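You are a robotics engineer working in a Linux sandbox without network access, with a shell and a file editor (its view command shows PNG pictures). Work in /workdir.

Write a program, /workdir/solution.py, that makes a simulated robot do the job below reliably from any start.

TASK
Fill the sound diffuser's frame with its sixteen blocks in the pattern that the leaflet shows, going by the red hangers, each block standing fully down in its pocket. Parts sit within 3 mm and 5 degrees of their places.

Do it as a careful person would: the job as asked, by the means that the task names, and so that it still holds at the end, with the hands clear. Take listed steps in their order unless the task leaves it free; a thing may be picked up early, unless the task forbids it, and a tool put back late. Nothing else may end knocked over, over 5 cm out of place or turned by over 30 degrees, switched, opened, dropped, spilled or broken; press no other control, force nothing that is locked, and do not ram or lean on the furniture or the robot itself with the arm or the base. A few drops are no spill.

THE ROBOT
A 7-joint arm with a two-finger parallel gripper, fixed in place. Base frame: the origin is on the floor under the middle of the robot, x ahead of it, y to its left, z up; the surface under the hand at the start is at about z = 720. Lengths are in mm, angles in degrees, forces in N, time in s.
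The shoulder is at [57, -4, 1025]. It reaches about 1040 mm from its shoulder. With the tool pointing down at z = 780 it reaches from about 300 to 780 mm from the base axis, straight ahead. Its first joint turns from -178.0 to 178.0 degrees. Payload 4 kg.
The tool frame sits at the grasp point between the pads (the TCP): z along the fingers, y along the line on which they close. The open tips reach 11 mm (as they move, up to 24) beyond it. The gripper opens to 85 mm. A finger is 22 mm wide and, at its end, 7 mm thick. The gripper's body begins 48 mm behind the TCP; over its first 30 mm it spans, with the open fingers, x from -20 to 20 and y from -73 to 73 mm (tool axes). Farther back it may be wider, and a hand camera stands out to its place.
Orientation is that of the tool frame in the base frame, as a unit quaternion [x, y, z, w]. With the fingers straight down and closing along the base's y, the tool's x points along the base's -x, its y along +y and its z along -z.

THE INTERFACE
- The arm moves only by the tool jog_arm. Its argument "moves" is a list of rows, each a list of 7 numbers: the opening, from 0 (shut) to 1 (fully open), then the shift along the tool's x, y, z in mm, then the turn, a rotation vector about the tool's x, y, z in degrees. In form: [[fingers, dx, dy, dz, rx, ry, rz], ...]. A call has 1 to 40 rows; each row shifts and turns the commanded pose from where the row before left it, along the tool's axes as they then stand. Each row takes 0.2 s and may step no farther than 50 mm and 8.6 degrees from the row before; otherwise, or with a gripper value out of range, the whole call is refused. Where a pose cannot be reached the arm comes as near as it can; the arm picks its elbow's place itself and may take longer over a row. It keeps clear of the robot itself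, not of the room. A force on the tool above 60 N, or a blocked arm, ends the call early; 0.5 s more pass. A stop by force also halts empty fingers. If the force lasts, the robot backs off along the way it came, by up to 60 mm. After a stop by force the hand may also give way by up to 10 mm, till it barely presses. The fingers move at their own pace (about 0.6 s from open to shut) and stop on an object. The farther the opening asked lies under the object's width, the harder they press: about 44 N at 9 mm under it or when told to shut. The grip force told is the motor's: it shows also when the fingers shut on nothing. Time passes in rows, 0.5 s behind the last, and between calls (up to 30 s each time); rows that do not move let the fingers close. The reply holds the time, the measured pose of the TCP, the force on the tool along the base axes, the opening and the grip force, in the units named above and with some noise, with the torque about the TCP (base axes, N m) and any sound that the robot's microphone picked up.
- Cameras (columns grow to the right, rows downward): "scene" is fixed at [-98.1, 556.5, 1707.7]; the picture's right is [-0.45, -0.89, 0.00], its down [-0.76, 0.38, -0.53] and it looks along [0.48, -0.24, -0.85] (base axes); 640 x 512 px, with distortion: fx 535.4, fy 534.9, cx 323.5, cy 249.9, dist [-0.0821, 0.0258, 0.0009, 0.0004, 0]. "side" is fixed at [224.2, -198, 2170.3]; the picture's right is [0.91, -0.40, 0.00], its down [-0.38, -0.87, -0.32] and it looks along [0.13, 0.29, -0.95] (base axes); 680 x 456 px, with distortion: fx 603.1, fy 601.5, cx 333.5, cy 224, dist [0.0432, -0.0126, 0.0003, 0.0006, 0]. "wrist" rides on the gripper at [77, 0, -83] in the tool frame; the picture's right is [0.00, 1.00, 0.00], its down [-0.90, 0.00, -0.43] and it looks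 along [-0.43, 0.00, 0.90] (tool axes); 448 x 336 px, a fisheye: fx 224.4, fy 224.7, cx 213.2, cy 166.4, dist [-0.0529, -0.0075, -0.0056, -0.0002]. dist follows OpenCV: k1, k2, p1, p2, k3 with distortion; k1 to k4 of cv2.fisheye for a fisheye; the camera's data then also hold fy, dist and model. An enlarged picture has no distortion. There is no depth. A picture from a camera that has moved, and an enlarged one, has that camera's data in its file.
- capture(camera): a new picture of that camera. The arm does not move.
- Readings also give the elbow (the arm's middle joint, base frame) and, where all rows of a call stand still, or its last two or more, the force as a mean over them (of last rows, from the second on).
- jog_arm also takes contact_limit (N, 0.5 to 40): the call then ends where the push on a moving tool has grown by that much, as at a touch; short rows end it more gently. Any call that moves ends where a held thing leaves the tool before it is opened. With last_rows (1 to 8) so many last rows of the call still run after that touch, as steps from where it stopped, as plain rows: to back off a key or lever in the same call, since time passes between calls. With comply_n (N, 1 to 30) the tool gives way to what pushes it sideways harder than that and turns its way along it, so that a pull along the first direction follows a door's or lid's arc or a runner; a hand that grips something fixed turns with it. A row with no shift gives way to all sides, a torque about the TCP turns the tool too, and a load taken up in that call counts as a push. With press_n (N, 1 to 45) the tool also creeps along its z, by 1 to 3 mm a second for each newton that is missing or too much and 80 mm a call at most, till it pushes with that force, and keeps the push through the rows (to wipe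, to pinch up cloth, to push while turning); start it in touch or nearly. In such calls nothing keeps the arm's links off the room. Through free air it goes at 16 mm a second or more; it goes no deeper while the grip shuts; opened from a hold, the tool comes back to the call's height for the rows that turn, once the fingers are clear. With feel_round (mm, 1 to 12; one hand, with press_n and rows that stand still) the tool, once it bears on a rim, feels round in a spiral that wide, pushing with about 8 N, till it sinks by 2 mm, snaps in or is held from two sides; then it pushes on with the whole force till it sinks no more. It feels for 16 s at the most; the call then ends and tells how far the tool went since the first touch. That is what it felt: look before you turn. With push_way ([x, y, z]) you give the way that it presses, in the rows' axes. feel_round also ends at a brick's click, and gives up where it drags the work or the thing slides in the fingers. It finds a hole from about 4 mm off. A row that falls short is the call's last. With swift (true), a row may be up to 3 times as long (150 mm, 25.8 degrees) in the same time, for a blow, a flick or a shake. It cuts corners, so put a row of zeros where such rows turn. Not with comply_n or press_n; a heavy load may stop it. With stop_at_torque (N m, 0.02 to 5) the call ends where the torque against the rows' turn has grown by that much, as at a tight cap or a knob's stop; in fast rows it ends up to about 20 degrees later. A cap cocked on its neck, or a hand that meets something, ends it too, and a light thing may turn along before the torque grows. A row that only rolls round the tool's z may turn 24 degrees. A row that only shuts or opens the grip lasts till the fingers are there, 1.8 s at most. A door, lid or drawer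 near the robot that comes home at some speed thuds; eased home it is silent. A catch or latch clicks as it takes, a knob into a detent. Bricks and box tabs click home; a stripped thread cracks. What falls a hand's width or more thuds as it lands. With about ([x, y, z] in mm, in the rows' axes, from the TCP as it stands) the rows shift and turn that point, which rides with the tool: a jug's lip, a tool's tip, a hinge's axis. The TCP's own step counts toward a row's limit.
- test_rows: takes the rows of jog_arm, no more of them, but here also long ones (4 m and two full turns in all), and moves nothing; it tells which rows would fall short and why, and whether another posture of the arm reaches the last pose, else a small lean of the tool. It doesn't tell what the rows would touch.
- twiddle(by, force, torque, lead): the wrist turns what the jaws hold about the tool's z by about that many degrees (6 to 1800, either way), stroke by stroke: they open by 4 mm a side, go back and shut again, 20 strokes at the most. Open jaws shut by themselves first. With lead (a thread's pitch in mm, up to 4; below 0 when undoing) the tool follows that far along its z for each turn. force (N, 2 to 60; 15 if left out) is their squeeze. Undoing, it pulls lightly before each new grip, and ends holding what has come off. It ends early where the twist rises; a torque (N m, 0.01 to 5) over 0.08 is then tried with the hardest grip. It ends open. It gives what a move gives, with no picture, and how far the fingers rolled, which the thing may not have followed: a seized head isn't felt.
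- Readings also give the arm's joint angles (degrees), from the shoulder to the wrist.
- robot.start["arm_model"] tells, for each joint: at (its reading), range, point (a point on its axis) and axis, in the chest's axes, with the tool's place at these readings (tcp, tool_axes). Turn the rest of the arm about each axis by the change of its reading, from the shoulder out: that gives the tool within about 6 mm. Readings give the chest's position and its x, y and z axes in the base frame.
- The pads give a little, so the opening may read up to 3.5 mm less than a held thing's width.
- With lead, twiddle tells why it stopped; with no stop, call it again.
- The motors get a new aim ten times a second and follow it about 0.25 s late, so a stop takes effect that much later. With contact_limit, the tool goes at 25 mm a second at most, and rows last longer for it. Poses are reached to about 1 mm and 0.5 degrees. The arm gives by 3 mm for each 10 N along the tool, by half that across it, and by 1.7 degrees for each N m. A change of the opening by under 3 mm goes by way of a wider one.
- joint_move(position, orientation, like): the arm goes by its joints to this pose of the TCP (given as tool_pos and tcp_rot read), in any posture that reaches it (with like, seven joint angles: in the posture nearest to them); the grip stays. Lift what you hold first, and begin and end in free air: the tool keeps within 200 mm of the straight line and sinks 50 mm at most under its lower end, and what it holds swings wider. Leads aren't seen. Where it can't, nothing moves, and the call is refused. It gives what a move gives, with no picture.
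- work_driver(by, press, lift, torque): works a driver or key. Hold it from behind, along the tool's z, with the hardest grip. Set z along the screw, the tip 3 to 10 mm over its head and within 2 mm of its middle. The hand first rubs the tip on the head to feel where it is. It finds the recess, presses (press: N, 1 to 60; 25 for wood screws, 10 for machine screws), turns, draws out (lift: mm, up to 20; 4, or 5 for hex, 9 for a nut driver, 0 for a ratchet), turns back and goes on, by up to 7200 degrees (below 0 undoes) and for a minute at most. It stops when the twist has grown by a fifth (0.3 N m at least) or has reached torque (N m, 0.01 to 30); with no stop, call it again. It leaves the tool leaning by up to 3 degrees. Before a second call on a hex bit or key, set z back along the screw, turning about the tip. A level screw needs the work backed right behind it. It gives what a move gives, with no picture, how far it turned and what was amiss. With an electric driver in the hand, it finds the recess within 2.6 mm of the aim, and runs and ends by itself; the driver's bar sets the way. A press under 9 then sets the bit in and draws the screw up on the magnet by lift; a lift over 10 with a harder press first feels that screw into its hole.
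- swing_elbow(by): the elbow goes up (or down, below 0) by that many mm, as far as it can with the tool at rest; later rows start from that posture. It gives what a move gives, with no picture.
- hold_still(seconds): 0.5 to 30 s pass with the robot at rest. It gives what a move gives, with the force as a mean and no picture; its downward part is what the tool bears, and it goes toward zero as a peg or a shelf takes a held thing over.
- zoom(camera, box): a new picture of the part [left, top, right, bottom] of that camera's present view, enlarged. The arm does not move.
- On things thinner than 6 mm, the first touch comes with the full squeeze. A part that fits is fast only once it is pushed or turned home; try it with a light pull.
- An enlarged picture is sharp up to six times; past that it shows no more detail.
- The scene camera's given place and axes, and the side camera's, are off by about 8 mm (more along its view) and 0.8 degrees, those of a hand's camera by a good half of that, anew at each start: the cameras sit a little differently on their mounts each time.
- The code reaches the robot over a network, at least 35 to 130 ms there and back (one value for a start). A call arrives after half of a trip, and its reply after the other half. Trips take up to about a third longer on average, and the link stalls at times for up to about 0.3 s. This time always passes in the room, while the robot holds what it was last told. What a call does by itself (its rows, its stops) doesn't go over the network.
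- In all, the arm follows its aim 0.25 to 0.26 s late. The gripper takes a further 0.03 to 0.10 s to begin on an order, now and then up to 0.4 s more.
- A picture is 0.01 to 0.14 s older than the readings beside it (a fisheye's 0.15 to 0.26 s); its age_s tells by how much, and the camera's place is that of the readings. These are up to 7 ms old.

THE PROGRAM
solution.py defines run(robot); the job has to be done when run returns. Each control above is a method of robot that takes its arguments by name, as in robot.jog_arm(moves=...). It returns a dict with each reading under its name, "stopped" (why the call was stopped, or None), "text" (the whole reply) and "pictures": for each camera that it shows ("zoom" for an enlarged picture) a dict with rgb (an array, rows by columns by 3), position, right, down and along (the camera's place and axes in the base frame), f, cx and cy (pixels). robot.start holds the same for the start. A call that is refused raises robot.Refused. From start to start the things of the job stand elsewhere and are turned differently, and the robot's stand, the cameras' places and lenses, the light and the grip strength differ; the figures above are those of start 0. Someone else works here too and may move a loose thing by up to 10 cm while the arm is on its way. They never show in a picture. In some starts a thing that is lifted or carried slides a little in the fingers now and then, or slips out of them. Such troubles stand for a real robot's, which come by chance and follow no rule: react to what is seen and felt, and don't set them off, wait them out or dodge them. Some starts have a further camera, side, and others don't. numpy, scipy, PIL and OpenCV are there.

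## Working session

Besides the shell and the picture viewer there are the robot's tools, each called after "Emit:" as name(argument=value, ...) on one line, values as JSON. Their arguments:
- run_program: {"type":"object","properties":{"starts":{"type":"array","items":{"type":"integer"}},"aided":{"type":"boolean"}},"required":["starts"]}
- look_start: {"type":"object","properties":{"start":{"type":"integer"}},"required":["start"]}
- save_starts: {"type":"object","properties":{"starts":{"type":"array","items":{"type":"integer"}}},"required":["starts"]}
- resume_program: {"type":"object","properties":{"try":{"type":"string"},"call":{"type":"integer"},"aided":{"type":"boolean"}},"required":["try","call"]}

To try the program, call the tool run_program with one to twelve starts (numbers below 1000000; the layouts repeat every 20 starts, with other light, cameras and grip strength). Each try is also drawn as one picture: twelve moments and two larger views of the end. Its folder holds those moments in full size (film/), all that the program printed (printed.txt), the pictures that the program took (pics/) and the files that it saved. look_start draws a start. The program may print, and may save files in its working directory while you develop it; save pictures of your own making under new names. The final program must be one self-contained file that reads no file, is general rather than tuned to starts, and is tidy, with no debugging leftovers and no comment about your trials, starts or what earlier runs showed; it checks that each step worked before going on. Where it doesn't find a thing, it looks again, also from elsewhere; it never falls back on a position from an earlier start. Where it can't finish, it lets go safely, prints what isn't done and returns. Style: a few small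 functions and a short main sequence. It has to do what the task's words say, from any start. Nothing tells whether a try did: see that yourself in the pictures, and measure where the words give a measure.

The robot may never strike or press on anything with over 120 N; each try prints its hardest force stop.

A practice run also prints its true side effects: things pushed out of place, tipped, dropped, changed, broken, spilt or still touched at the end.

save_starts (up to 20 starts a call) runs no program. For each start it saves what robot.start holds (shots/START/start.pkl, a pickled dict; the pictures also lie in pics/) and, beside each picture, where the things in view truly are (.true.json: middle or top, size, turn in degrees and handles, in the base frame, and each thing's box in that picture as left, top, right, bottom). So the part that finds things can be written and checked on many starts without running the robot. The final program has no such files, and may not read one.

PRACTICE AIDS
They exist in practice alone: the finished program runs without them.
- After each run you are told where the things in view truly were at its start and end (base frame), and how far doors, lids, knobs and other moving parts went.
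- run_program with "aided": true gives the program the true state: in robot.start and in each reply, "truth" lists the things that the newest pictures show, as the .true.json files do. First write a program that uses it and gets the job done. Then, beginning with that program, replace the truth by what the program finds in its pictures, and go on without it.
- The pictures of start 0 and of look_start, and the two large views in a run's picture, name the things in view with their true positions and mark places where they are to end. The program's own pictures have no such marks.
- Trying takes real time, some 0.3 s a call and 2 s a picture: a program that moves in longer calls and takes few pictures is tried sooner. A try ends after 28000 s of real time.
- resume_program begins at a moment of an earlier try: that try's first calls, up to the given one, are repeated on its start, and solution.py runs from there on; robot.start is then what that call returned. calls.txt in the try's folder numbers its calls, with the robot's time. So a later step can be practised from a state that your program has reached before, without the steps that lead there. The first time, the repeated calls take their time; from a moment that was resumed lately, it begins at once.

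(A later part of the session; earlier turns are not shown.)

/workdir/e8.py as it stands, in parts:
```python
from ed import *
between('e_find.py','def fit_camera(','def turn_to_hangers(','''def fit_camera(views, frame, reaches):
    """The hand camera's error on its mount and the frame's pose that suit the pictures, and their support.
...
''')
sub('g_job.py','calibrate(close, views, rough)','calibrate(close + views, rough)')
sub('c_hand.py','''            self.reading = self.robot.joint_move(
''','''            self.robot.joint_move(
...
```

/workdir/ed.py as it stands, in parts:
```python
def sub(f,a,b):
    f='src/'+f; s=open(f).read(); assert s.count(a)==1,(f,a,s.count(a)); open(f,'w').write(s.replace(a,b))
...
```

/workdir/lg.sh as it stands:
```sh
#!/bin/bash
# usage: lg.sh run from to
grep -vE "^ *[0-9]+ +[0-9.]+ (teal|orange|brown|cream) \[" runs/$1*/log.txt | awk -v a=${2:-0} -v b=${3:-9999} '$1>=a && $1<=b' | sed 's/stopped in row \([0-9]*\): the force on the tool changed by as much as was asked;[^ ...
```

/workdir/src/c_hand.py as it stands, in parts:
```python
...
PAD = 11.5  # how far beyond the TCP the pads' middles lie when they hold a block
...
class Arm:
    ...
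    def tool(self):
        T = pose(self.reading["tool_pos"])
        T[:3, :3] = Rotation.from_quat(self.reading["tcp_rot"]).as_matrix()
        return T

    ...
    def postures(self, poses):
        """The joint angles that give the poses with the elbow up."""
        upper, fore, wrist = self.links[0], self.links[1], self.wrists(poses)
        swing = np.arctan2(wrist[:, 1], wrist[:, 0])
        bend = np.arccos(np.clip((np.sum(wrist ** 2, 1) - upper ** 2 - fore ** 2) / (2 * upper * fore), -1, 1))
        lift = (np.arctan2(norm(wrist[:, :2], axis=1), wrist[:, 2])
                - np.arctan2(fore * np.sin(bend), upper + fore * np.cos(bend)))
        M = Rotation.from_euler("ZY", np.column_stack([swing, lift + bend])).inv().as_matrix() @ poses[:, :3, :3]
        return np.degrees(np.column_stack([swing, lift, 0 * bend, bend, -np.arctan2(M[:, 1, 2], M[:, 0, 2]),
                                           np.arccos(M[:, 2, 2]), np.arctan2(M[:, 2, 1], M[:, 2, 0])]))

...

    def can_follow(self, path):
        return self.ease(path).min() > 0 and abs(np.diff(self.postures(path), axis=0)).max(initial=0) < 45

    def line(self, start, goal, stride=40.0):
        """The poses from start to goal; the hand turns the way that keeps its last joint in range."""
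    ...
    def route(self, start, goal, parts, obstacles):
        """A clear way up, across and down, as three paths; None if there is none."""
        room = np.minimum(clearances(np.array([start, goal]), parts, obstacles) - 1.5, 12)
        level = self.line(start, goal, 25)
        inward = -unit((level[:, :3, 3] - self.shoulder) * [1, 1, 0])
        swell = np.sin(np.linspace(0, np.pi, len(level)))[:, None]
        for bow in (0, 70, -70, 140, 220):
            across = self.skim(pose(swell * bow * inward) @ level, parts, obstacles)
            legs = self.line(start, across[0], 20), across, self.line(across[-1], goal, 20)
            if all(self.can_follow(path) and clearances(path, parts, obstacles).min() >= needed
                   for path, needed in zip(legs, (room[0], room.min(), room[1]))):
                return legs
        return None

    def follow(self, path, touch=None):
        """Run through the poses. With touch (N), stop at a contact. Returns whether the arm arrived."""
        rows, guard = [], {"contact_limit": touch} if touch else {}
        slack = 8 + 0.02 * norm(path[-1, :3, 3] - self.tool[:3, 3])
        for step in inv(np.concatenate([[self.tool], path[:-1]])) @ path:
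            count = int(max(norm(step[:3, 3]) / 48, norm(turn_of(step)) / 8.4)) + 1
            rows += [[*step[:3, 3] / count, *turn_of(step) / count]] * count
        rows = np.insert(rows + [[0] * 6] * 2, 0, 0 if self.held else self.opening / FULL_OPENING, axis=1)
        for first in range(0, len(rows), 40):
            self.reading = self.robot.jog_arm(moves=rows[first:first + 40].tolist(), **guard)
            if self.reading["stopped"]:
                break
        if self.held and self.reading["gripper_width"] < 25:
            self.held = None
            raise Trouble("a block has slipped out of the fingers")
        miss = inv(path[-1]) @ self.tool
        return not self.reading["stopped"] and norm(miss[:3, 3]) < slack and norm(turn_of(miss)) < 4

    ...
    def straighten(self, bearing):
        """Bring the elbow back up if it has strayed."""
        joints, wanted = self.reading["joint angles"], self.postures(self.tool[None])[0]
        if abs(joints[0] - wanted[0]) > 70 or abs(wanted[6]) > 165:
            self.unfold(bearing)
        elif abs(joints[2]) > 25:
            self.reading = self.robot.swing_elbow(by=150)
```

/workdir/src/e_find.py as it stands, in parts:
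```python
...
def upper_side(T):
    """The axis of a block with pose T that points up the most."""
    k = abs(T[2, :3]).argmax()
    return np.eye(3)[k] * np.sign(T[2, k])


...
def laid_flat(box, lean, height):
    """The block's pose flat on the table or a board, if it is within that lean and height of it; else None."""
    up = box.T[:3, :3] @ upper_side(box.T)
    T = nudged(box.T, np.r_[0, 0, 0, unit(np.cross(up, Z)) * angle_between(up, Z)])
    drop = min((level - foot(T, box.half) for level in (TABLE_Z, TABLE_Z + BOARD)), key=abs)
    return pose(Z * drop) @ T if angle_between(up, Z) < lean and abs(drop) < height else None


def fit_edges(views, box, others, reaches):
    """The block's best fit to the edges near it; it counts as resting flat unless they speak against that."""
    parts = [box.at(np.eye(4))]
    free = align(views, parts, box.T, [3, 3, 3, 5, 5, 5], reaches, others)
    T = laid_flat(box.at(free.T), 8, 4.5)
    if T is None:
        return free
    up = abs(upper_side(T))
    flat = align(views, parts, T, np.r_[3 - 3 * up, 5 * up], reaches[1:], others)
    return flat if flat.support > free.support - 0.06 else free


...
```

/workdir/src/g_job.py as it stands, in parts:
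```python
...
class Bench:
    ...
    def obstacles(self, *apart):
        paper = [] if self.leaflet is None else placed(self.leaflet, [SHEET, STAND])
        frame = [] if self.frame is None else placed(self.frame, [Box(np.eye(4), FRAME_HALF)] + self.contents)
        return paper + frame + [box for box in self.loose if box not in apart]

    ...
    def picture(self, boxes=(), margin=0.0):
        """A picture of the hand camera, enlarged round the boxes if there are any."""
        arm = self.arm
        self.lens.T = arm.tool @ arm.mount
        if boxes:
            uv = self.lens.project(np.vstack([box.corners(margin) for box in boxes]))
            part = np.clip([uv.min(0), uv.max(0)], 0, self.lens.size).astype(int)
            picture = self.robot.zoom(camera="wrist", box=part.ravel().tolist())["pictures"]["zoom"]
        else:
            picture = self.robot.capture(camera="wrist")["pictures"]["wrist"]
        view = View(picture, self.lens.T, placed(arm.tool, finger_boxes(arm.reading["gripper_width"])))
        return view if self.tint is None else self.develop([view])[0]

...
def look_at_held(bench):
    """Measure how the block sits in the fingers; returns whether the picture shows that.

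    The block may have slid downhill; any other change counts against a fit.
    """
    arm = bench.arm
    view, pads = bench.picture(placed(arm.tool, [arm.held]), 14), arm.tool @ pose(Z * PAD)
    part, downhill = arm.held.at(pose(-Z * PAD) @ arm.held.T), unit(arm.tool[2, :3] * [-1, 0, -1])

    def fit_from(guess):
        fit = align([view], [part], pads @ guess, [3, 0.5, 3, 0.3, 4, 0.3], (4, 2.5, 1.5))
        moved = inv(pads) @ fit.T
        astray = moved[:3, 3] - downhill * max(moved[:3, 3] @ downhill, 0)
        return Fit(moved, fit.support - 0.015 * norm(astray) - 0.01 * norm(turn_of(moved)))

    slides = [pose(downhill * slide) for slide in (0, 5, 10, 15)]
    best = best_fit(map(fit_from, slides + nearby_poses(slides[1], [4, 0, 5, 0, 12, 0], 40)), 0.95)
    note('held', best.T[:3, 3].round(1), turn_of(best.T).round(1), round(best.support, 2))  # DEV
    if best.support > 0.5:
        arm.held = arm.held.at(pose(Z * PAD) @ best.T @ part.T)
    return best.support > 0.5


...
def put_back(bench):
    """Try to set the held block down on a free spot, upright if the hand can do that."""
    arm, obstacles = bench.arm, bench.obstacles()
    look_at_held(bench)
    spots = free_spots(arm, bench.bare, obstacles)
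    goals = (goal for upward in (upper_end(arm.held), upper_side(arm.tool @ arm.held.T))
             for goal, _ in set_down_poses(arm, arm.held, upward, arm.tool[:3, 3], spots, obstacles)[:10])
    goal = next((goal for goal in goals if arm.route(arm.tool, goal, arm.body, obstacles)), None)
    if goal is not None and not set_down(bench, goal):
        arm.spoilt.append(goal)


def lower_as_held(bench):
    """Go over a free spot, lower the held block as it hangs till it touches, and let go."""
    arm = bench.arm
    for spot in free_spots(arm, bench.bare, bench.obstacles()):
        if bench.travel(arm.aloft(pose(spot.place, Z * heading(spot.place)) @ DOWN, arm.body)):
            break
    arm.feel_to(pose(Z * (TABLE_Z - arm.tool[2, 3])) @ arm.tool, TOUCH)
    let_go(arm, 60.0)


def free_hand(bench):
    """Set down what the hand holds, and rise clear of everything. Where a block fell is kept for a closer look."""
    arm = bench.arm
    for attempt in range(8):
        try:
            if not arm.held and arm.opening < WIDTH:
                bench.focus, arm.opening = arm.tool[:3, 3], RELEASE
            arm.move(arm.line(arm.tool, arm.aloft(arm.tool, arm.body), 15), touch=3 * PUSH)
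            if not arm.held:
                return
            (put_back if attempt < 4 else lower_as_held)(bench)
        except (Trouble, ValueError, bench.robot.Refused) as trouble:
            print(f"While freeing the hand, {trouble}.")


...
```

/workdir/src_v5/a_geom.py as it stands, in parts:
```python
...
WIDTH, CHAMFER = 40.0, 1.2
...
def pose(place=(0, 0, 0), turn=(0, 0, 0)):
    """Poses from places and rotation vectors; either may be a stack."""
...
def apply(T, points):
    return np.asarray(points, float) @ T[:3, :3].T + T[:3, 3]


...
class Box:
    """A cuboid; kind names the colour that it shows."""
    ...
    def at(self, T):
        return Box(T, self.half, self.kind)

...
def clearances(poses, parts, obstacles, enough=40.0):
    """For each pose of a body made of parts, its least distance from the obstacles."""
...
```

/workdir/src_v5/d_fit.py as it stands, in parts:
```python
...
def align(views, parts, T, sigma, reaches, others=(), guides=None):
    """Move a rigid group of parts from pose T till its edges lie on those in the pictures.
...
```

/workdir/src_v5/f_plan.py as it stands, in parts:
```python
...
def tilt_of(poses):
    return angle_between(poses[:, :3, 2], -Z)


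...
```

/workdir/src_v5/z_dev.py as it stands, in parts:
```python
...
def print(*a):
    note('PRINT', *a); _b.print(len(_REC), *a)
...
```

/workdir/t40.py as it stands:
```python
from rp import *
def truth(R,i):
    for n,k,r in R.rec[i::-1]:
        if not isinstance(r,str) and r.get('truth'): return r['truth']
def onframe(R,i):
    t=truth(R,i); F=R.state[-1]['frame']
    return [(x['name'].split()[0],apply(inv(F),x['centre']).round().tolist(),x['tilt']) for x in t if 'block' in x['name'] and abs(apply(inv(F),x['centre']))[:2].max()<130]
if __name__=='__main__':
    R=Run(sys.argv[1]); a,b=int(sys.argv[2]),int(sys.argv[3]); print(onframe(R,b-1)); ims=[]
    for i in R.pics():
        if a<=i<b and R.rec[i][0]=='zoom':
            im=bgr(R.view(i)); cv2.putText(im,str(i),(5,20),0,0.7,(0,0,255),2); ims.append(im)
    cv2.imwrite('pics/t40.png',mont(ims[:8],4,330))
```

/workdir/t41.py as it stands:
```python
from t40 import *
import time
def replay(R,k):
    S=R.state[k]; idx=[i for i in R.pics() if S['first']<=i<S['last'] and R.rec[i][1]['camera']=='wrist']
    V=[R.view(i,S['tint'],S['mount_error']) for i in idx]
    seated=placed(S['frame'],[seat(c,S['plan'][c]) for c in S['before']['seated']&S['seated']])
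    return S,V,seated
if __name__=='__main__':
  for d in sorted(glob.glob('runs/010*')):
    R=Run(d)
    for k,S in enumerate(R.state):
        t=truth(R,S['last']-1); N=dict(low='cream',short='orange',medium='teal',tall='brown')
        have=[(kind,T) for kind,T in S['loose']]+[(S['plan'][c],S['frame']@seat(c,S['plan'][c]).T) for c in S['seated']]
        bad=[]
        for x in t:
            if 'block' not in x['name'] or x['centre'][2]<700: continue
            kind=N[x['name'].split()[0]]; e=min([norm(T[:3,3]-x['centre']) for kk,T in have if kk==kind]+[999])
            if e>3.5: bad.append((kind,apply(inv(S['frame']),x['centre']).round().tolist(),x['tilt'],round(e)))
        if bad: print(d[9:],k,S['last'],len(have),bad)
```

```bash
cd /workdir; python chk.py 013; grep -H "REFUSED\|calibration" runs/013*/log.txt | cut -c1-110; echo; ./lg.sh 013_start125 470 600 230
```

```text
013_start124 15 listed, worst 1.8 mm, unlisted cells ['o'] OK frame moved [0. 0.] 0.0
013_start125 15 listed, worst 1.2 mm, unlisted cells ['o'] OK frame moved [0. 0.] 0.0
013_start126 15 listed, worst 1.5 mm, unlisted cells ['o'] OK frame moved [0. 0.] 0.0
013_start128 15 listed, worst 1.2 mm, unlisted cells ['o'] OK frame moved [0. 0.] 0.0
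013_start131 15 listed, worst 1.6 mm, unlisted cells ['o'] OK frame moved [0. 0.] 0.0
013_start132 15 listed, worst 1.1 mm, unlisted cells ['o'] OK frame moved [0. 0.] 0.0
013_start133 15 listed, worst 1.6 mm, unlisted cells ['o'] OK frame moved [0. 1.] 0.0
013_start134 15 listed, worst 1.5 mm, unlisted cells ['o'] OK frame moved [0. 1.] 0.0
013_start135 15 listed, worst 1.3 mm, unlisted cells ['o'] OK frame moved [0. 0.] 0.0
013_start137 15 listed, worst 1.4 mm, unlisted cells ['o'] OK frame moved [0. 0.] 0.0
013_start138 15 listed, worst 1.8 mm, unlisted cells ['o'] OK frame moved [0. 0.] 0.0
013_start139 15 listed, worst 1.6 mm, unlisted cells ['o'] OK frame moved [0. 0.] 0.0
runs/013_start124/log.txt:  42   68.9 calibration 1.0
runs/013_start125/log.txt:  42   70.9 calibration 0.97
runs/013_start126/log.txt:  42   75.2 calibration 0.98
runs/013_start128/log.txt:  42   70.2 calibration 0.98
runs/013_start131/log.txt:  42   72.5 calibration 0.98
runs/013_start132/log.txt:  42   71.9 calibration 1.0
runs/013_start133/log.txt:  42   72.5 calibration 0.97
runs/013_start134/log.txt:  42   72.0 calibration 0.97
runs/013_start135/log.txt:  42   71.3 calibration 0.94
runs/013_start135/log.txt: 475  876.6 REFUSED joint_move it found no way there; nothing moved
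runs/013_start137/log.txt:  42   72.3 calibration 0.98
runs/013_start138/log.txt:  42   69.2 calibration 0.98
runs/013_start139/log.txt:  42   70.4 calibration 0.99

 477  948.7 survey 13 [('brown', 479.4, 470.2, 740.0, 90), ('brown', 646.3, -425.9, 781.5, 0), ('brown', 766.2, -512.4, 772.5, 0)]
 481  965.7 take brown [479. 470. 740.] [-0.4  0.   0.5] [-0.  -0.2  0. ] 1.0
 486  975.5 grip 40.2 tilt [30.] 58.0 [-0.9  0.   0.5] [0.6, 0.4, -0.4] [23.0, 55.9, -18.6, 87.2, -26.0, 28.3, 88.5]
 488  981.8 PRINT Looking again, because the arm was stopped on its way.
 490  987.1 held [7.  0.5 3.5] [ 0.  16.8  0.1] 0.07
 492  993.0 PRINT While freeing the hand, the arm was stopped on its way.
 494  998.3 held [12.8 -1.8 10.5] [ 0.5  2.9 -0.8] 0.17
 496 1004.1 PRINT While freeing the hand, the arm was stopped on its way.
 498 1009.3 held [11.5 -1.8 10.4] [-0.2 11.6  0.3] 0.1
 500 1015.0 PRINT While freeing the hand, the arm was stopped on its way.
 502 1020.3 held [14.5 -1.9  9.4] [-0.   3.3  0.1] 0.17
 504 1026.0 PRINT While freeing the hand, the arm was stopped on its way.
 540 1094.5 leaflet [763. -89. 720.] [ 773. -106.  720.] [0.51 0.67 0.74]
 549 1122.6 frame [535.  -81.4 736. ] [  0.    0.  -75.6] [530.5 -81.8 736. ] [  0.    0.  -75.6] 0.8037409268565048
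 549 1122.6 seated? (0, 1) orange [ 0.3 -0.3 -1.1] [-0.3  0.6  1.4] 0.86 4
 549 1122.6 seated? (1, 2) orange [-0.  -0.3 -0.7] [ 0.1  0.1 -0. ] 0.84 4
 549 1122.6 seated? (2, 1) cream [-0.5 -0.1 -0.1] [ 0.2 -0.3  1. ] 0.85 4
 549 1122.6 seated? (0, 0) teal [-1.1 -0.6 -1. ] [-0.1  1.1  0.2] 0.81 4
 549 1122.6 seated? (3, 1) teal [ 1.5  1.  -1.3] [ 1.1 -1.2  0.1] 0.84 4
 549 1122.6 seated? (0, 3) cream [-0.5  0.6 -1.4] [ 2.4  0.1 -0.1] 0.91 4
 549 1122.6 seated? (3, 0) orange [ 0.7 -0.1 -0.9] [-0.4 -2.2  0.4] 0.82 4
 549 1122.6 seated? (2, 3) orange [ 0.4  0.5 -0.3] [-0.  -0.2 -1.5] 0.89 4
 549 1122.6 seated? (3, 3) brown [ 0.6  0.8 -0.3] [ 0.9 -0.3 -1.1] 0.82 4
 549 1122.6 seated? (2, 2) teal [-0.   0.4 -0.8] [ 0.2 -0.2  0.6] 0.9 4
 549 1122.6 seated? (1, 0) cream [-0.5 -0.5 -1.1] [-0.4  0.6 -0.3] 0.86 4
 549 1122.6 seated? (3, 2) cream [-0.2 -0.1  0.5] [-0.1  0.1  1.2] 0.92 4
 549 1122.6 seated? (1, 3) teal [-0.3  0.7 -0.7] [ 0.9  0.5 -0.2] 0.8 4
 549 1122.6 survey 13 [('brown', 575.7, 130.6, 740.0, 90), ('brown', 646.6, -425.9, 781.5, 0), ('brown', 766.2, -512.0, 772.5, 0)]
 553 1139.3 take brown [576. 131. 740.] [-0.8  0.  -0.2] [-0.  -0.1 -0. ] 0.96
 558 1148.8 grip 40.1 tilt [15.] 58.0 [-0.  0. -0.] [0.2, 0.5, -0.6] [12.8, 59.1, -2.0, 66.5, 1.3, 69.4, -2.1]
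 561 1156.2 held [ 0.4  0.2 -0. ] [-0.2 -0.2  0.2] 0.99
 565 1161.9 set down [500. 460. 772.] tilt [75.] 0.7 TOUCH [0.0, 0.3, 0.3] [92.9, 89.3, 49.1, 53.6, 21.1, 71.5, -118.4]
 570 1175.1 take brown [500. 460. 772.] [0.7 0.6 0. ] [-0. -0. -0.] 0.96
 573 1182.2 grip 39.9 tilt [0.] 58.0 [-0.4 -0.  -0.2] [-0.2, -0.7, -0.1] [32.2, 61.3, -37.6, 56.0, 34.5, 72.4, -4.5]
 575 1188.4 track [-0.1  0.5  0. ] [0. 0. 0.] 0.79
 576 1188.4 held [1.2 0.3 0.3] [ 0.8  0.  -0. ] 0.97
 580 1198.4 insert [ 0.1  0.5 -0.1] None [-0.7, -1.2, 5.0] [-20.5, 39.6, -31.1, 96.3, 26.2, 51.4, -7.4]
 583 1202.5 seated? (0, 2) brown [ 1.4  0.8 -0.2] [ 0.9 -0.5 -0.1] 0.97 1
 587 1215.3 take brown [ 647. -426.  782.] [-0.6  0.5  0. ] [-0.   0.  -0.4] 1.0
 591 1223.8 grip 40.5 tilt [15.] 58.0 [-0.6 -0.   0.3] [-0.7, -0.4, -0.2] [-40.0, 59.9, -2.7, 54.7, -5.2, 52.1, 28.3]
 593 1230.2 PRINT Looking again, because the arm was stopped on its way.
 595 1235.9 held [-3.   0.1 31.8] [0.1 2.2 0.1] 0.75
 598 1242.5 held [-0.2  0.1  2.2] [ 0.1 -0.5  0. ] 0.99
 600 1245.6 set down [ 400. -360.  772.] tilt [13.] 0.0 TOUCH [0.7, 0.0, -0.5] [-20.7, 36.3, 28.5, 105.7, -12.8, 32.8, -36.8]
```

```bash
cd /workdir; ./lg.sh 013_start139 610 645 230; echo; ./lg.sh 013_start137 300 330 230; echo;  ./lg.sh 013_start137 606 625 230; echo; ./lg.sh 013_start138 205 380 400 | grep -v "seated?"
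```

```text
 612 1202.2 insert [-0.9  0.6 -0. ] TOUCH [-0.6, -0.9, 0.8] [-17.2, 26.4, -11.5, 116.1, 8.4, 38.1, -7.7]
 615 1205.8 seated? (0, 2) brown [ 0.8 -0.1 -0.1] [ 0.6  0.3 -0.6] 0.92 1
 618 1219.7 take brown [ 520. -668.  772.] [-7.1 -2.4  0. ] [-4.1  8.6 -0.5] 0.92
 621 1229.3 take brown [ 527. -669.  773.] [7.  3.4 1.3] [ 4.1 -8.6  0.6] 1.0
 624 1237.9 take brown [ 519. -669.  772.] [-8.5 -6.   0.3] [-7.   9.9 -0.9] 0.96
 627 1247.6 take brown [ 529. -668.  773.] [8.3 6.2 1.9] [ 7.  -9.9  0.8] 1.0
 630 1256.9 take brown [ 519. -669.  772.] [-0.3  0.1  0. ] [-0.  0. -0.] 1.0
 635 1266.3 grip 39.8 tilt [30.] 58.0 [-0.3 -0.  -0.6] [0.9, 0.2, 0.0] [-66.5, 67.8, -13.4, 46.1, -7.2, 42.4, 41.2]
 638 1273.8 held [-0.2  0.1 -0.2] [ 0.1 -0.3 -0.1] 0.99
 641 1277.9 PRINT Looking again, because the arm was stopped on its way.
 643 1284.4 held [-6.2 -0.  11.2] [-0.1 -0.1  0.1] 0.99

 300  620.9 held [-0.1 -0.   0.4] [-0. -0. -0.] 0.98
 307  632.7 insert [-0.7  0.1 -1.8] TOUCH [-1.0, -1.1, 0.4] [-12.0, 33.2, -18.3, 110.7, 16.2, 38.5, -21.8]
 310  636.4 seated? (3, 1) teal [-1.  -0.7  0.1] [-0.1  0.   0.3] 0.98 1
 313  642.0 take teal [580. -80. 760.] [0.  0.2 0. ] [ 0. -0. -0.] 0.99
 318  651.9 grip 40.1 tilt [0.] 58.0 [0.3 0.  0. ] [0.7, -0.5, -0.5] [-18.1, 45.9, -15.7, 87.9, 15.1, 48.3, -13.1]
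 321  657.9 track [-0.7 -0.2  0. ] [0.  0.  0.1] 0.71
 322  657.9 held [0.  0.  0.4] [ 0.1  0.1 -0.1] 1.0
 324  662.6 insert [ -1.    0.5 -54.4] TOUCH [0.2, -0.3, -0.1] [-7.5, 24.0, -21.4, 114.0, 12.5, 44.3, -27.2]
 324  662.6 PRINT Looking again, because something lies in the way of a pocket.
 326  666.7 held [ 0.1  0.  -0.1] [ 0.  -0.1  0.1] 1.0
 329  672.9 held [-0.1  0.   0.1] [ 0.   0.  -0.2] 1.0

 611 1265.1 seated? (2, 1) cream [-0.7  0.1 -1.1] [ 1.5 -0.6  0. ] 0.86 3
 611 1265.1 seated? (0, 0) teal [ 0.3  0.2 -0.2] [-0.3 -0.5  0. ] 0.79 4
 611 1265.1 seated? (3, 1) teal [ 1.1  0.7 -0.5] [ 0.9 -2.   0.4] 0.81 4
 611 1265.1 seated? (0, 3) cream [ 0.4 -0.1  0.1] [ 5.1 -0.4 -0.7] 0.78 4
 618 1278.7 seated? (0, 3) cream [ 0.5 -1.1 -0.4] [-0.6 -1.9  0.3] 0.96 3
 618 1278.7 seated? (2, 0) brown [ 0.4  0.4 -0.2] [ 0.5 -0.4 -0.3] 0.74 4
 618 1278.7 seated? (3, 0) orange [0.  0.7 0.2] [ 0.1 -0.1 -1.3] 0.79 4
 618 1278.7 seated? (2, 3) orange [ 0.  -0.4  1.9] [1.  0.  0.7] 0.86 4
 618 1278.7 seated? (3, 3) brown [ 0.4 -0.1 -0.3] [-0.4 -0.3  1. ] 0.87 4
 618 1278.7 seated? (2, 2) teal [ 0.2  0.9 -0.6] [ 1.3 -0.2  0.4] 0.72 4
 618 1278.7 seated? (1, 0) cream [-0.4  1.3  2.2] [-0.1 -0.   0.6] 0.81 4
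 618 1278.7 seated? (3, 2) cream [-0.2 -0.4  0.7] [-0.2  0.1  1.4] 0.7 4
 618 1278.7 seated? (1, 3) teal [ 0.4 -0.5 -0.4] [-0.3 -0.1 -0.4] 0.76 4
 622 1292.9 PRINT Looking again, because the arm fell short.

 209  415.8 take orange [ 549. -392.  756.] [-0.6 -0.2  0. ] [-0.  0.  0.] 1.0
 214  425.0 grip 39.9 tilt [0.] 58.0 [-0.1 -0.  -0. ] [0.9, 0.0, -0.1] [-39.3, 57.5, -1.0, 62.2, 1.2, 60.4, 21.5]
 215  427.1 STOP stopped in row 8: the held thing left the tool; the commanded pose is now the measured one
 215  427.1 PRINT Looking again, because a block has slipped out of the fingers.
 245  467.3 leaflet [744. 140. 720.] [755. 134. 720.] [0.57 0.82 0.82]
 254  494.9 frame [505.7  50.  736. ] [ 0.   0.  28.1] [501.   44.8 736. ] [ 0.   0.  29.4] 0.902003248511099
 263  519.3 survey 5 [('teal', 536.1, 294.8, 769.0, 0), ('teal', 484.8, -155.1, 760.0, 0), ('teal', 604.1, 321.1, 769.0, 0), ('teal', 761.6, -201.0, 760.0, 0), ('orange', 363.2, -378.1, 740.0, 90), ('orange', 559.6, -350.0, 749.0, 90), ('orange', 575.1, 427.0, 756.5, 0), ('brown', 621.3, -341.9, 781.5, 0), ('brown', 678.9, 236.0, 772.5, 0), ('brown', 593.6, -486.8, 740.0, 90), ('brown', 608.3, 510
 267  543.9 take orange [575. 427. 756.] [-9.8  1.8  5.6] [ 9.2  7.9 -3.1] 0.34
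 267  543.9 PRINT Looking again, because one of the orange blocks is not where it was seen before.
 297  583.6 leaflet [749. 132. 720.] [755. 133. 720.] [0.61 0.84 0.61]
 306  610.4 frame [506.3  49.2 736. ] [ 0.   0.  27.7] [500.9  45.  736. ] [ 0.   0.  29.4] 0.9220357336220899
 313  629.0 survey 5 [('teal', 536.1, 294.8, 769.0, 0), ('teal', 484.6, -154.9, 760.0, 0), ('teal', 604.1, 320.8, 769.0, 0), ('teal', 761.4, -200.9, 760.0, 0), ('orange', 559.2, -349.4, 749.0, 90), ('orange', 519.9, 426.8, 756.5, 0), ('orange', 362.7, -378.2, 740.0, 90), ('brown', 608.1, 510.1, 772.5, 0), ('brown', 679.1, 235.6, 772.5, 0), ('brown', 621.0, -341.8, 781.5, 0), ('brown', 593.3, -487.
 313  629.0 PRINT Looking again, because none of the orange blocks can be taken.
 344  700.6 leaflet [745. 132. 720.] [756. 133. 720.] [0.58 0.79 0.47]
 353  727.6 frame [507.4  42.8 736. ] [ 0.   0.  30.5] [501.1  45.  736. ] [ 0.   0.  29.4] 0.9061352910330361
 353  727.6 survey 5 [('teal', 536.1, 294.8, 769.0, 0), ('teal', 484.9, -154.7, 760.0, 0), ('teal', 604.0, 321.0, 769.0, 0), ('teal', 761.7, -200.7, 760.0, 0), ('orange', 519.6, 426.8, 756.5, 0), ('orange', 559.5, -349.5, 749.0, 90), ('orange', 362.6, -378.1, 740.0, 90), ('brown', 678.6, 235.8, 772.5, 0), ('brown', 608.1, 510.2, 772.5, 0), ('brown', 621.2, -341.5, 781.5, 0), ('brown', 593.6, -487.
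 357  748.2 take orange [520. 427. 756.] [-0.4 -0.2  0. ] [ 0.  -0.   0.1] 1.0
 362  757.4 grip 40.2 tilt [0.] 58.0 [ 1. -0.  0.] [0.4, 0.3, 0.5] [40.4, 57.6, -4.9, 62.4, 4.6, 60.1, 40.8]
 364  762.2 track [0.2 0.2 0. ] [0.  0.  0.3] 0.89
 365  762.2 held [0.2 0.2 0. ] [-0.2 -0.4  0.2] 0.99
 373  774.2 insert [ 0.1  0.3 -0.2] TOUCH [1.1, 0.9, -0.1] [19.2, 37.0, 6.5, 107.1, -7.0, 35.7, 21.7]
 379  788.7 take orange [ 363. -378.  740.] [-0.6  0.   0.3] [-0.   0.4  0. ] 1.0
```

```bash
cd /workdir; cat > t54.py <<'EOF'
from t41 import *
def show(run,a,b,name=None,near=110):
    R=Run(run); print(run)
    for i in range(a,b):
        n,k,r=R.rec[i]
        if isinstance(r,str): print(i,n,r); continue
        T=R.tool(i)
        print(i,n,{a:(len(b) if a=='moves' else b) for a,b in k.items() if a in('moves','contact_limit')}, r.get('tool_pos'),'tilt',tilt_of(T[None]).round()[0],r.get('gripper_width'),r.get('force'),(r.get('stopped') or '')[:18], r.get('joint angles') if not name else '', [(x['centre'],x['tilt'],x['foot_top_z'],apply(inv(T),x['centre']).round().tolist()) for x in r.get('truth',[]) if name and name in x['name'] and norm(np.subtract(x['centre'],T[:3,3]))<near])
if __name__=='__main__':
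    show('013_start125',484,510,'tall')
    show('013_start137',318,327,'medium',70)
    show('013_start137',616,624)
    show('013_start138',305,316)
EOF
python t54.py
```

```text
013_start125
484 jog_arm {'moves': 3, 'contact_limit': 4.0} [482.5, 451.3, 758.9] tilt 30.0 58.2 [-0.1, -0.5, -0.9]   [([479.0, 470.0, 740.0], 90, [720.0, 760.0], [7.0, -1.0, 26.0])]
485 jog_arm {'moves': 4} [482.4, 450.9, 758.8] tilt 30.0 40.2 [0.6, 0.4, -0.4]   [([479.0, 471.0, 740.0], 90, [720.0, 760.0], [8.0, -0.0, 26.0])]
486 jog_arm {'moves': 23} [509.2, 134.7, 838.7] tilt 60.0 41.7 [-0.1, -0.5, 0.3]   [([507.0, 150.0, 781.0], 167, [723.0, 838.0], [57.0, 9.0, 17.0])]
487 jog_arm {'moves': 4, 'contact_limit': 4.0} [509.5, 134.5, 837.8] tilt 60.0 41.7 [0.0, 0.6, -0.3] stopped in row 1:   [([507.0, 150.0, 781.0], 166, [723.0, 839.0], [56.0, 8.0, 17.0])]
488 jog_arm {'moves': 10, 'contact_limit': 30.0} [509.7, 134.6, 938.6] tilt 60.0 41.7 [0.2, 0.7, 0.1]   [([507.0, 150.0, 882.0], 166, [824.0, 939.0], [56.0, 8.0, 16.0])]
489 zoom {} None tilt 60.0 None None   [([507.0, 150.0, 882.0], 166, [824.0, 939.0], [56.0, 8.0, 16.0])]
490 jog_arm {'moves': 13} [507.7, 134.0, 837.1] tilt 60.0 41.7 [0.9, -1.1, 2.4]   [([505.0, 150.0, 780.0], 166, [723.0, 838.0], [56.0, 8.0, 16.0])]
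491 jog_arm {'moves': 4, 'contact_limit': 4.0} [507.8, 133.9, 836.9] tilt 60.0 41.7 [0.7, -0.7, 0.8] stopped in row 1:   [([505.0, 150.0, 780.0], 166, [722.0, 838.0], [56.0, 8.0, 16.0])]
492 jog_arm {'moves': 10, 'contact_limit': 30.0} [508.2, 133.4, 940.8] tilt 60.0 41.3 [-0.1, 0.4, -2.3]   [([505.0, 150.0, 884.0], 166, [826.0, 941.0], [57.0, 8.0, 16.0])]
493 zoom {} None tilt 60.0 None None   [([505.0, 150.0, 884.0], 166, [826.0, 941.0], [57.0, 8.0, 16.0])]
494 jog_arm {'moves': 13} [508.7, 134.7, 837.6] tilt 60.0 41.3 [0.4, -0.5, 2.5]   [([506.0, 150.0, 780.0], 167, [723.0, 838.0], [57.0, 8.0, 17.0])]
495 jog_arm {'moves': 4, 'contact_limit': 4.0} [508.6, 135.1, 837.9] tilt 60.0 41.3 [1.0, -1.5, 0.7] stopped in row 1:   [([506.0, 150.0, 780.0], 168, [723.0, 838.0], [57.0, 8.0, 17.0])]
496 jog_arm {'moves': 10, 'contact_limit': 30.0} [507.0, 136.0, 938.8] tilt 60.0 41.3 [0.5, -0.4, -0.8]   [([504.0, 151.0, 881.0], 168, [824.0, 939.0], [57.0, 7.0, 17.0])]
497 zoom {} None tilt 60.0 None None   [([504.0, 151.0, 881.0], 168, [824.0, 939.0], [57.0, 7.0, 17.0])]
498 jog_arm {'moves': 13} [507.9, 132.7, 837.5] tilt 60.0 41.3 [1.6, -1.3, 2.1]   [([505.0, 147.0, 780.0], 168, [723.0, 837.0], [56.0, 7.0, 17.0])]
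499 jog_arm {'moves': 4, 'contact_limit': 4.0} [508.2, 132.7, 836.8] tilt 60.0 41.3 [0.7, -0.4, 0.2] stopped in row 1:   [([505.0, 148.0, 780.0], 167, [722.0, 837.0], [56.0, 7.0, 16.0])]
500 jog_arm {'moves': 10, 'contact_limit': 30.0} [507.8, 132.8, 939.5] tilt 60.0 41.3 [-0.3, 0.8, -1.4]   [([505.0, 147.0, 882.0], 168, [825.0, 939.0], [56.0, 7.0, 18.0])]
501 zoom {} None tilt 60.0 None None   [([505.0, 147.0, 882.0], 168, [825.0, 939.0], [56.0, 7.0, 18.0])]
502 jog_arm {'moves': 13} [507.6, 135.3, 837.7] tilt 60.0 41.3 [0.2, -0.6, 0.0]   [([504.0, 150.0, 780.0], 168, [723.0, 837.0], [57.0, 7.0, 17.0])]
503 jog_arm {'moves': 4, 'contact_limit': 4.0} [507.8, 135.7, 837.7] tilt 60.0 41.3 [0.6, -0.1, 0.7] stopped in row 1:   [([504.0, 150.0, 780.0], 168, [723.0, 837.0], [57.0, 6.0, 18.0])]
504 jog_arm {'moves': 10, 'contact_limit': 30.0} [508.0, 134.6, 939.3] tilt 60.0 41.3 [-0.9, 0.4, 0.1]   [([505.0, 149.0, 881.0], 168, [824.0, 938.0], [57.0, 7.0, 18.0])]
505 jog_arm {'moves': 33} [521.3, 122.0, 936.4] tilt 0.0 41.3 [0.1, -0.7, -0.3]   [([578.0, 128.0, 918.0], 111, [880.0, 956.0], [57.0, 7.0, 19.0])]
506 jog_arm {'moves': 24, 'contact_limit': 4.0} [521.0, 121.4, 742.6] tilt 0.0 40.2 [-0.6, -0.1, 0.5] stopped in row 21:  [([575.0, 131.0, 742.0], 92, [720.0, 764.0], [55.0, 3.0, 1.0])]
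507 jog_arm {'moves': 4} [521.1, 121.4, 742.7] tilt 0.0 60.2 [-1.3, 0.1, -1.1]   [([575.0, 130.0, 740.0], 90, [720.0, 760.0], [54.0, 4.0, 3.0])]
508 jog_arm {'moves': 7} [520.9, 121.7, 807.1] tilt 0.0 60.2 [-0.1, 0.3, -0.7]   [([575.0, 130.0, 740.0], 90, [720.0, 760.0], [55.0, 4.0, 67.0])]
509 jog_arm {'moves': 9, 'contact_limit': 30.0} [520.5, 123.3, 885.6] tilt 0.0 60.2 [-0.6, 0.1, 0.3]   []
013_start137
318 jog_arm {'moves': 19} [430.4, 56.6, 931.2] tilt 0.0 40.1 [-0.2, -0.9, -0.8]   [([431.0, 57.0, 890.0], 0, [849.0, 930.0], [0.0, -0.0, 41.0])]
319 jog_arm {'moves': 3, 'contact_limit': 4.0} [430.5, 57.9, 916.2] tilt 0.0 40.1 [1.0, 1.5, 0.1]   [([431.0, 58.0, 874.0], 0, [834.0, 914.0], [0.0, -0.0, 42.0])]
320 capture {} None tilt 0.0 None None   [([431.0, 58.0, 874.0], 0, [834.0, 914.0], [0.0, -0.0, 42.0])]
321 zoom {} None tilt 0.0 None None   [([431.0, 58.0, 874.0], 0, [834.0, 914.0], [0.0, -0.0, 42.0])]
322 jog_arm {'moves': 3, 'contact_limit': 4.0} [430.4, 57.3, 916.7] tilt 0.0 40.1 [1.0, 0.0, -1.3]   [([431.0, 57.0, 875.0], 0, [835.0, 915.0], [1.0, -0.0, 42.0])]
323 jog_arm {'moves': 10, 'contact_limit': 4.0} [429.3, 56.8, 876.3] tilt 0.0 40.1 [0.2, -0.3, -0.1] stopped in row 6:   [([430.0, 57.0, 834.0], 0, [794.0, 874.0], [1.0, -0.0, 42.0])]
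324 jog_arm {'moves': 8, 'contact_limit': 30.0} [428.8, 55.9, 949.3] tilt 0.0 40.1 [0.0, 0.7, -0.3]   [([429.0, 56.0, 908.0], 0, [867.0, 948.0], [0.0, -0.0, 41.0])]
325 zoom {} None tilt 0.0 None None   [([429.0, 56.0, 907.0], 0, [867.0, 947.0], [0.0, -0.0, 42.0])]
326 jog_arm {'moves': 17} [580.8, -100.1, 843.8] tilt 0.0 40.1 [-0.1, 0.6, -1.2]   [([581.0, -100.0, 802.0], 0, [762.0, 842.0], [0.0, -0.0, 42.0])]
013_start137
616 jog_arm {'moves': 13} [357.9, 42.9, 963.5] tilt 5.0 85.2 [0.6, -0.6, -0.9]  [-122.1, -13.1, -121.2, 114.4, -7.6, 61.0, 70.6] []
617 zoom {} None tilt 5.0 None None  None []
618 jog_arm {'moves': 35} [485.6, -91.7, 948.7] tilt 0.0 85.2 [0.1, -0.3, -0.1]  [-148.4, -55.9, -84.6, 95.4, -55.5, 91.5, -87.0] []
619 jog_arm {'moves': 3, 'contact_limit': 4.0} [485.2, -90.4, 945.6] tilt 0.0 85.2 [-0.5, 0.9, 0.1]  [-148.2, -56.2, -84.6, 95.8, -55.7, 91.2, -87.4] []
620 zoom {} None tilt 0.0 None None  None []
621 jog_arm {'moves': 19} [585.9, -157.8, 955.5] tilt 12.0 85.2 [0.6, -0.6, 0.6]  [-175.2, -67.8, -83.6, 60.3, -75.6, 117.4, -26.5] []
622 jog_arm {'moves': 4, 'contact_limit': 30.0} [585.9, -157.8, 955.8] tilt 12.0 85.2 [0.2, 0.4, 0.1]  [-175.2, -67.8, -83.6, 60.3, -75.6, 117.4, -26.5] []
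623 jog_arm {'moves': 6} [586.1, -154.8, 978.2] tilt 11.0 85.2 [-0.2, -0.3, 0.1]  [-175.3, -64.9, -85.3, 58.4, -73.2, 117.5, -28.2] []
013_start138
305 zoom {} None tilt 12.0 None None  None []
306 jog_arm {'moves': 36} [476.2, 452.1, 946.8] tilt 0.0 85.3 [-0.2, 0.0, 0.1]  [44.6, 46.9, -6.7, 53.8, 5.3, 79.5, -140.5] []
307 zoom {} None tilt 0.0 None None  None []
308 jog_arm {'moves': 19} [556.3, 481.2, 974.1] tilt 14.0 85.3 [0.3, 0.5, 0.4]  [30.5, 53.7, -28.5, 40.9, 13.2, 78.7, -51.3] []
309 zoom {} None tilt 14.0 None None  None []
310 jog_arm {'moves': 18} [675.5, 358.2, 969.2] tilt 10.0 85.3 [-0.9, -0.5, -0.2]  [21.7, 64.1, -36.4, 18.5, 25.1, 94.1, 50.9] []
311 jog_arm {'moves': 3, 'contact_limit': 4.0} [679.2, 359.7, 967.4] tilt 10.0 85.3 [0.1, -0.4, -0.9]  [23.6, 66.9, -35.8, 11.2, 25.5, 98.2, 52.7] []
312 zoom {} None tilt 10.0 None None  None []
313 jog_arm {'moves': 4, 'contact_limit': 30.0} [673.9, 356.5, 966.9] tilt 10.0 85.3 [-0.4, 0.4, 0.1]  [21.6, 64.3, -36.4, 18.5, 25.0, 94.5, 50.9] []
314 swing_elbow {} [674.5, 356.1, 967.0] tilt 10.0 85.3 [-0.2, 0.6, -1.0]  [22.2, 63.9, -30.8, 18.1, 19.8, 94.4, 52.0] []
315 jog_arm {'moves': 35} [312.4, -248.6, 1058.7] tilt 10.0 85.3 [-0.2, 0.3, 0.2]  [-34.6, -0.6, 10.2, 105.6, -0.1, 65.1, 0.6] []
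```

```bash
cd /workdir; cp -r src src_v6; cat > e9.py <<'EOF'
from ed import *
sub('e_find.py','''    T = laid_flat(box.at(free.T), 8, 4.5)
    if T is None:
        return free
    up = abs(upper_side(T))
    flat = align(views, parts, T, np.r_[3 - 3 * up, 5 * up], reaches[1:], others)
    return flat if flat.support > free.support - 0.06 else free
''','''    for T in (laid_flat(box.at(free.T), 8, 4.5), laid_flat(box, 8, 4.5)):
        if T is not None:
            up = abs(upper_side(T))
            flat = align(views, parts, T, np.r_[3 - 3 * up, 5 * up], reaches[1:], others)
            if flat.support > free.support - 0.06:
                return flat
    return free
''')
sub('c_hand.py','''    def can_follow(self, path):
        return self.ease(path).min() > 0 and abs(np.diff(self.postures(path), axis=0)).max(initial=0) < 45
''','''    def can_follow(self, path, least_ease):
        return self.ease(path).min() > least_ease and abs(np.diff(self.postures(path), axis=0)).max(initial=0) < 45
''')
sub('c_hand.py','''            if all(self.can_follow(path) and clearances(path, parts, obstacles).min() >= needed
                   for path, needed in zip(legs, (room[0], room.min(), room[1]))):
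''','''            if all(self.can_follow(path, ease) and clearances(path, parts, obstacles).min() >= needed
                   for path, ease, needed in zip(legs, (strain, strain, 0), (room[0], room.min(), room[1]))):
''')
sub('c_hand.py','''        level = self.line(start, goal, 25)
''','''        level, strain = self.line(start, goal, 25), min(self.ease(start[None])[0] - 1, 0)
''')
sub('g_job.py','''        arm = self.arm
        for farther, turn, lean in''','''        arm = self.arm
        arm.straighten(self.bearing)
        for farther, turn, lean in''')
sub('g_job.py','''    arm, obstacles = bench.arm, bench.obstacles()
    look_at_held(bench)
    spots''','''    arm, obstacles = bench.arm, bench.obstacles()
    spots''')
sub('g_job.py','''    """Go over a free spot, lower the held block as it hangs till it touches, and let go."""
    arm = bench.arm
''','''    """Go high over a free spot, lower the held block however it hangs till it touches, and let go."""
    arm, length = bench.arm, 2 * bench.arm.held.half.max()
    arm.held = Box(pose(Z * PAD), np.array([length, WIDTH / 2, length]))
''')
sub('g_job.py','''            (put_back if attempt < 4 else lower_as_held)(bench)
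''','''            if attempt < 4 and arm.held.kind and look_at_held(bench):
                put_back(bench)
            else:
                lower_as_held(bench)
''')
sub('g_job.py','''    slides = [pose(downhill * slide) for slide in (0, 5, 10, 15)]''','''    slides = [pose(downhill * slide) for slide in range(0, 40, 5)]''')
EOF
python e9.py; sed -n '/^def look_at_held/,/^def look_again/p;/^def put_back/,/^# -----/p' src/g_job.py; cat t39.py | head -30; ls -la heldset.pkl; grep -l heldset *.py
```

```text
def look_at_held(bench):
    """Measure how the block sits in the fingers; returns whether the picture shows that.

    The block may have slid downhill; any other change counts against a fit.
    """
    arm = bench.arm
    view, pads = bench.picture(placed(arm.tool, [arm.held]), 14), arm.tool @ pose(Z * PAD)
    part, downhill = arm.held.at(pose(-Z * PAD) @ arm.held.T), unit(arm.tool[2, :3] * [-1, 0, -1])

    def fit_from(guess):
        fit = align([view], [part], pads @ guess, [3, 0.5, 3, 0.3, 4, 0.3], (4, 2.5, 1.5))
        moved = inv(pads) @ fit.T
        astray = moved[:3, 3] - downhill * max(moved[:3, 3] @ downhill, 0)
        return Fit(moved, fit.support - 0.015 * norm(astray) - 0.01 * norm(turn_of(moved)))

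    slides = [pose(downhill * slide) for slide in range(0, 40, 5)]
    best = best_fit(map(fit_from, slides + nearby_poses(slides[1], [4, 0, 5, 0, 12, 0], 40)), 0.95)
    note('held', best.T[:3, 3].round(1), turn_of(best.T).round(1), round(best.support, 2))  # DEV
    if best.support > 0.5:
        arm.held = arm.held.at(pose(Z * PAD) @ best.T @ part.T)
    return best.support > 0.5


def look_again(bench, box):
def put_back(bench):
    """Try to set the held block down on a free spot, upright if the hand can do that."""
    arm, obstacles = bench.arm, bench.obstacles()
    spots = free_spots(arm, bench.bare, obstacles)
    goals = (goal for upward in (upper_end(arm.held), upper_side(arm.tool @ arm.held.T))
             for goal, _ in set_down_poses(arm, arm.held, upward, arm.tool[:3, 3], spots, obstacles)[:10])
    goal = next((goal for goal in goals if arm.route(arm.tool, goal, arm.body, obstacles)), None)
    if goal is not None and not set_down(bench, goal):
        arm.spoilt.append(goal)


def lower_as_held(bench):
    """Go high over a free spot, lower the held block however it hangs till it touches, and let go."""
    arm, length = bench.arm, 2 * bench.arm.held.half.max()
    arm.held = Box(pose(Z * PAD), np.array([length, WIDTH / 2, length]))
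    for spot in free_spots(arm, bench.bare, bench.obstacles()):
        if bench.travel(arm.aloft(pose(spot.place, Z * heading(spot.place)) @ DOWN, arm.body)):
            break
    arm.feel_to(pose(Z * (TABLE_Z - arm.tool[2, 3])) @ arm.tool, TOUCH)
    let_go(arm, 60.0)


def free_hand(bench):
    """Set down what the hand holds, and rise clear of everything. Where a block fell is kept for a closer look."""
    arm = bench.arm
    for attempt in range(8):
        try:
            if not arm.held and arm.opening < WIDTH:
                bench.focus, arm.opening = arm.tool[:3, 3], RELEASE
            arm.move(arm.line(arm.tool, arm.aloft(arm.tool, arm.body), 15), touch=3 * PUSH)
            if not arm.held:
                return
            if attempt < 4 and arm.held.kind and look_at_held(bench):
                put_back(bench)
            else:
                lower_as_held(bench)
        except (Trouble, ValueError, bench.robot.Refused) as trouble:
            print(f"While freeing the hand, {trouble}.")


# ---------------------------------------------------------------- the job
from rp import *
R=Run('009_start40'); S=R.state[-1]; ims=[]
t=[r['truth'] for n,k,r in R.rec if not isinstance(r,str) and r.get('truth')][-1]
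for l in R.log:
    w=l.split()
    if len(w)>5 and w[2]=='seated?' and w[5] in('teal','brown') and int(w[0])<S['first']:
        cell=(int(w[3][1]),int(w[4][0])); c=apply(S['frame'],cell_place(cell))
        x=min(t[1:],key=lambda x:norm(np.subtract(x['centre'][:2],c[:2])))
        im=bgr(R.view(int(w[0])-1)); im=np.clip((im/255.)**0.7*255,0,255).astype(np.uint8); cv2.putText(im,str(x['tilt']),(5,25),0,0.8,(0,0,255),2); ims.append(im)
cv2.imwrite('pics/t39.png',mont(ims,4,400))
-rw-r--r-- 1 agent agent 44498433 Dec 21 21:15 heldset.pkl
t33.py
t34.py
t35.py
```

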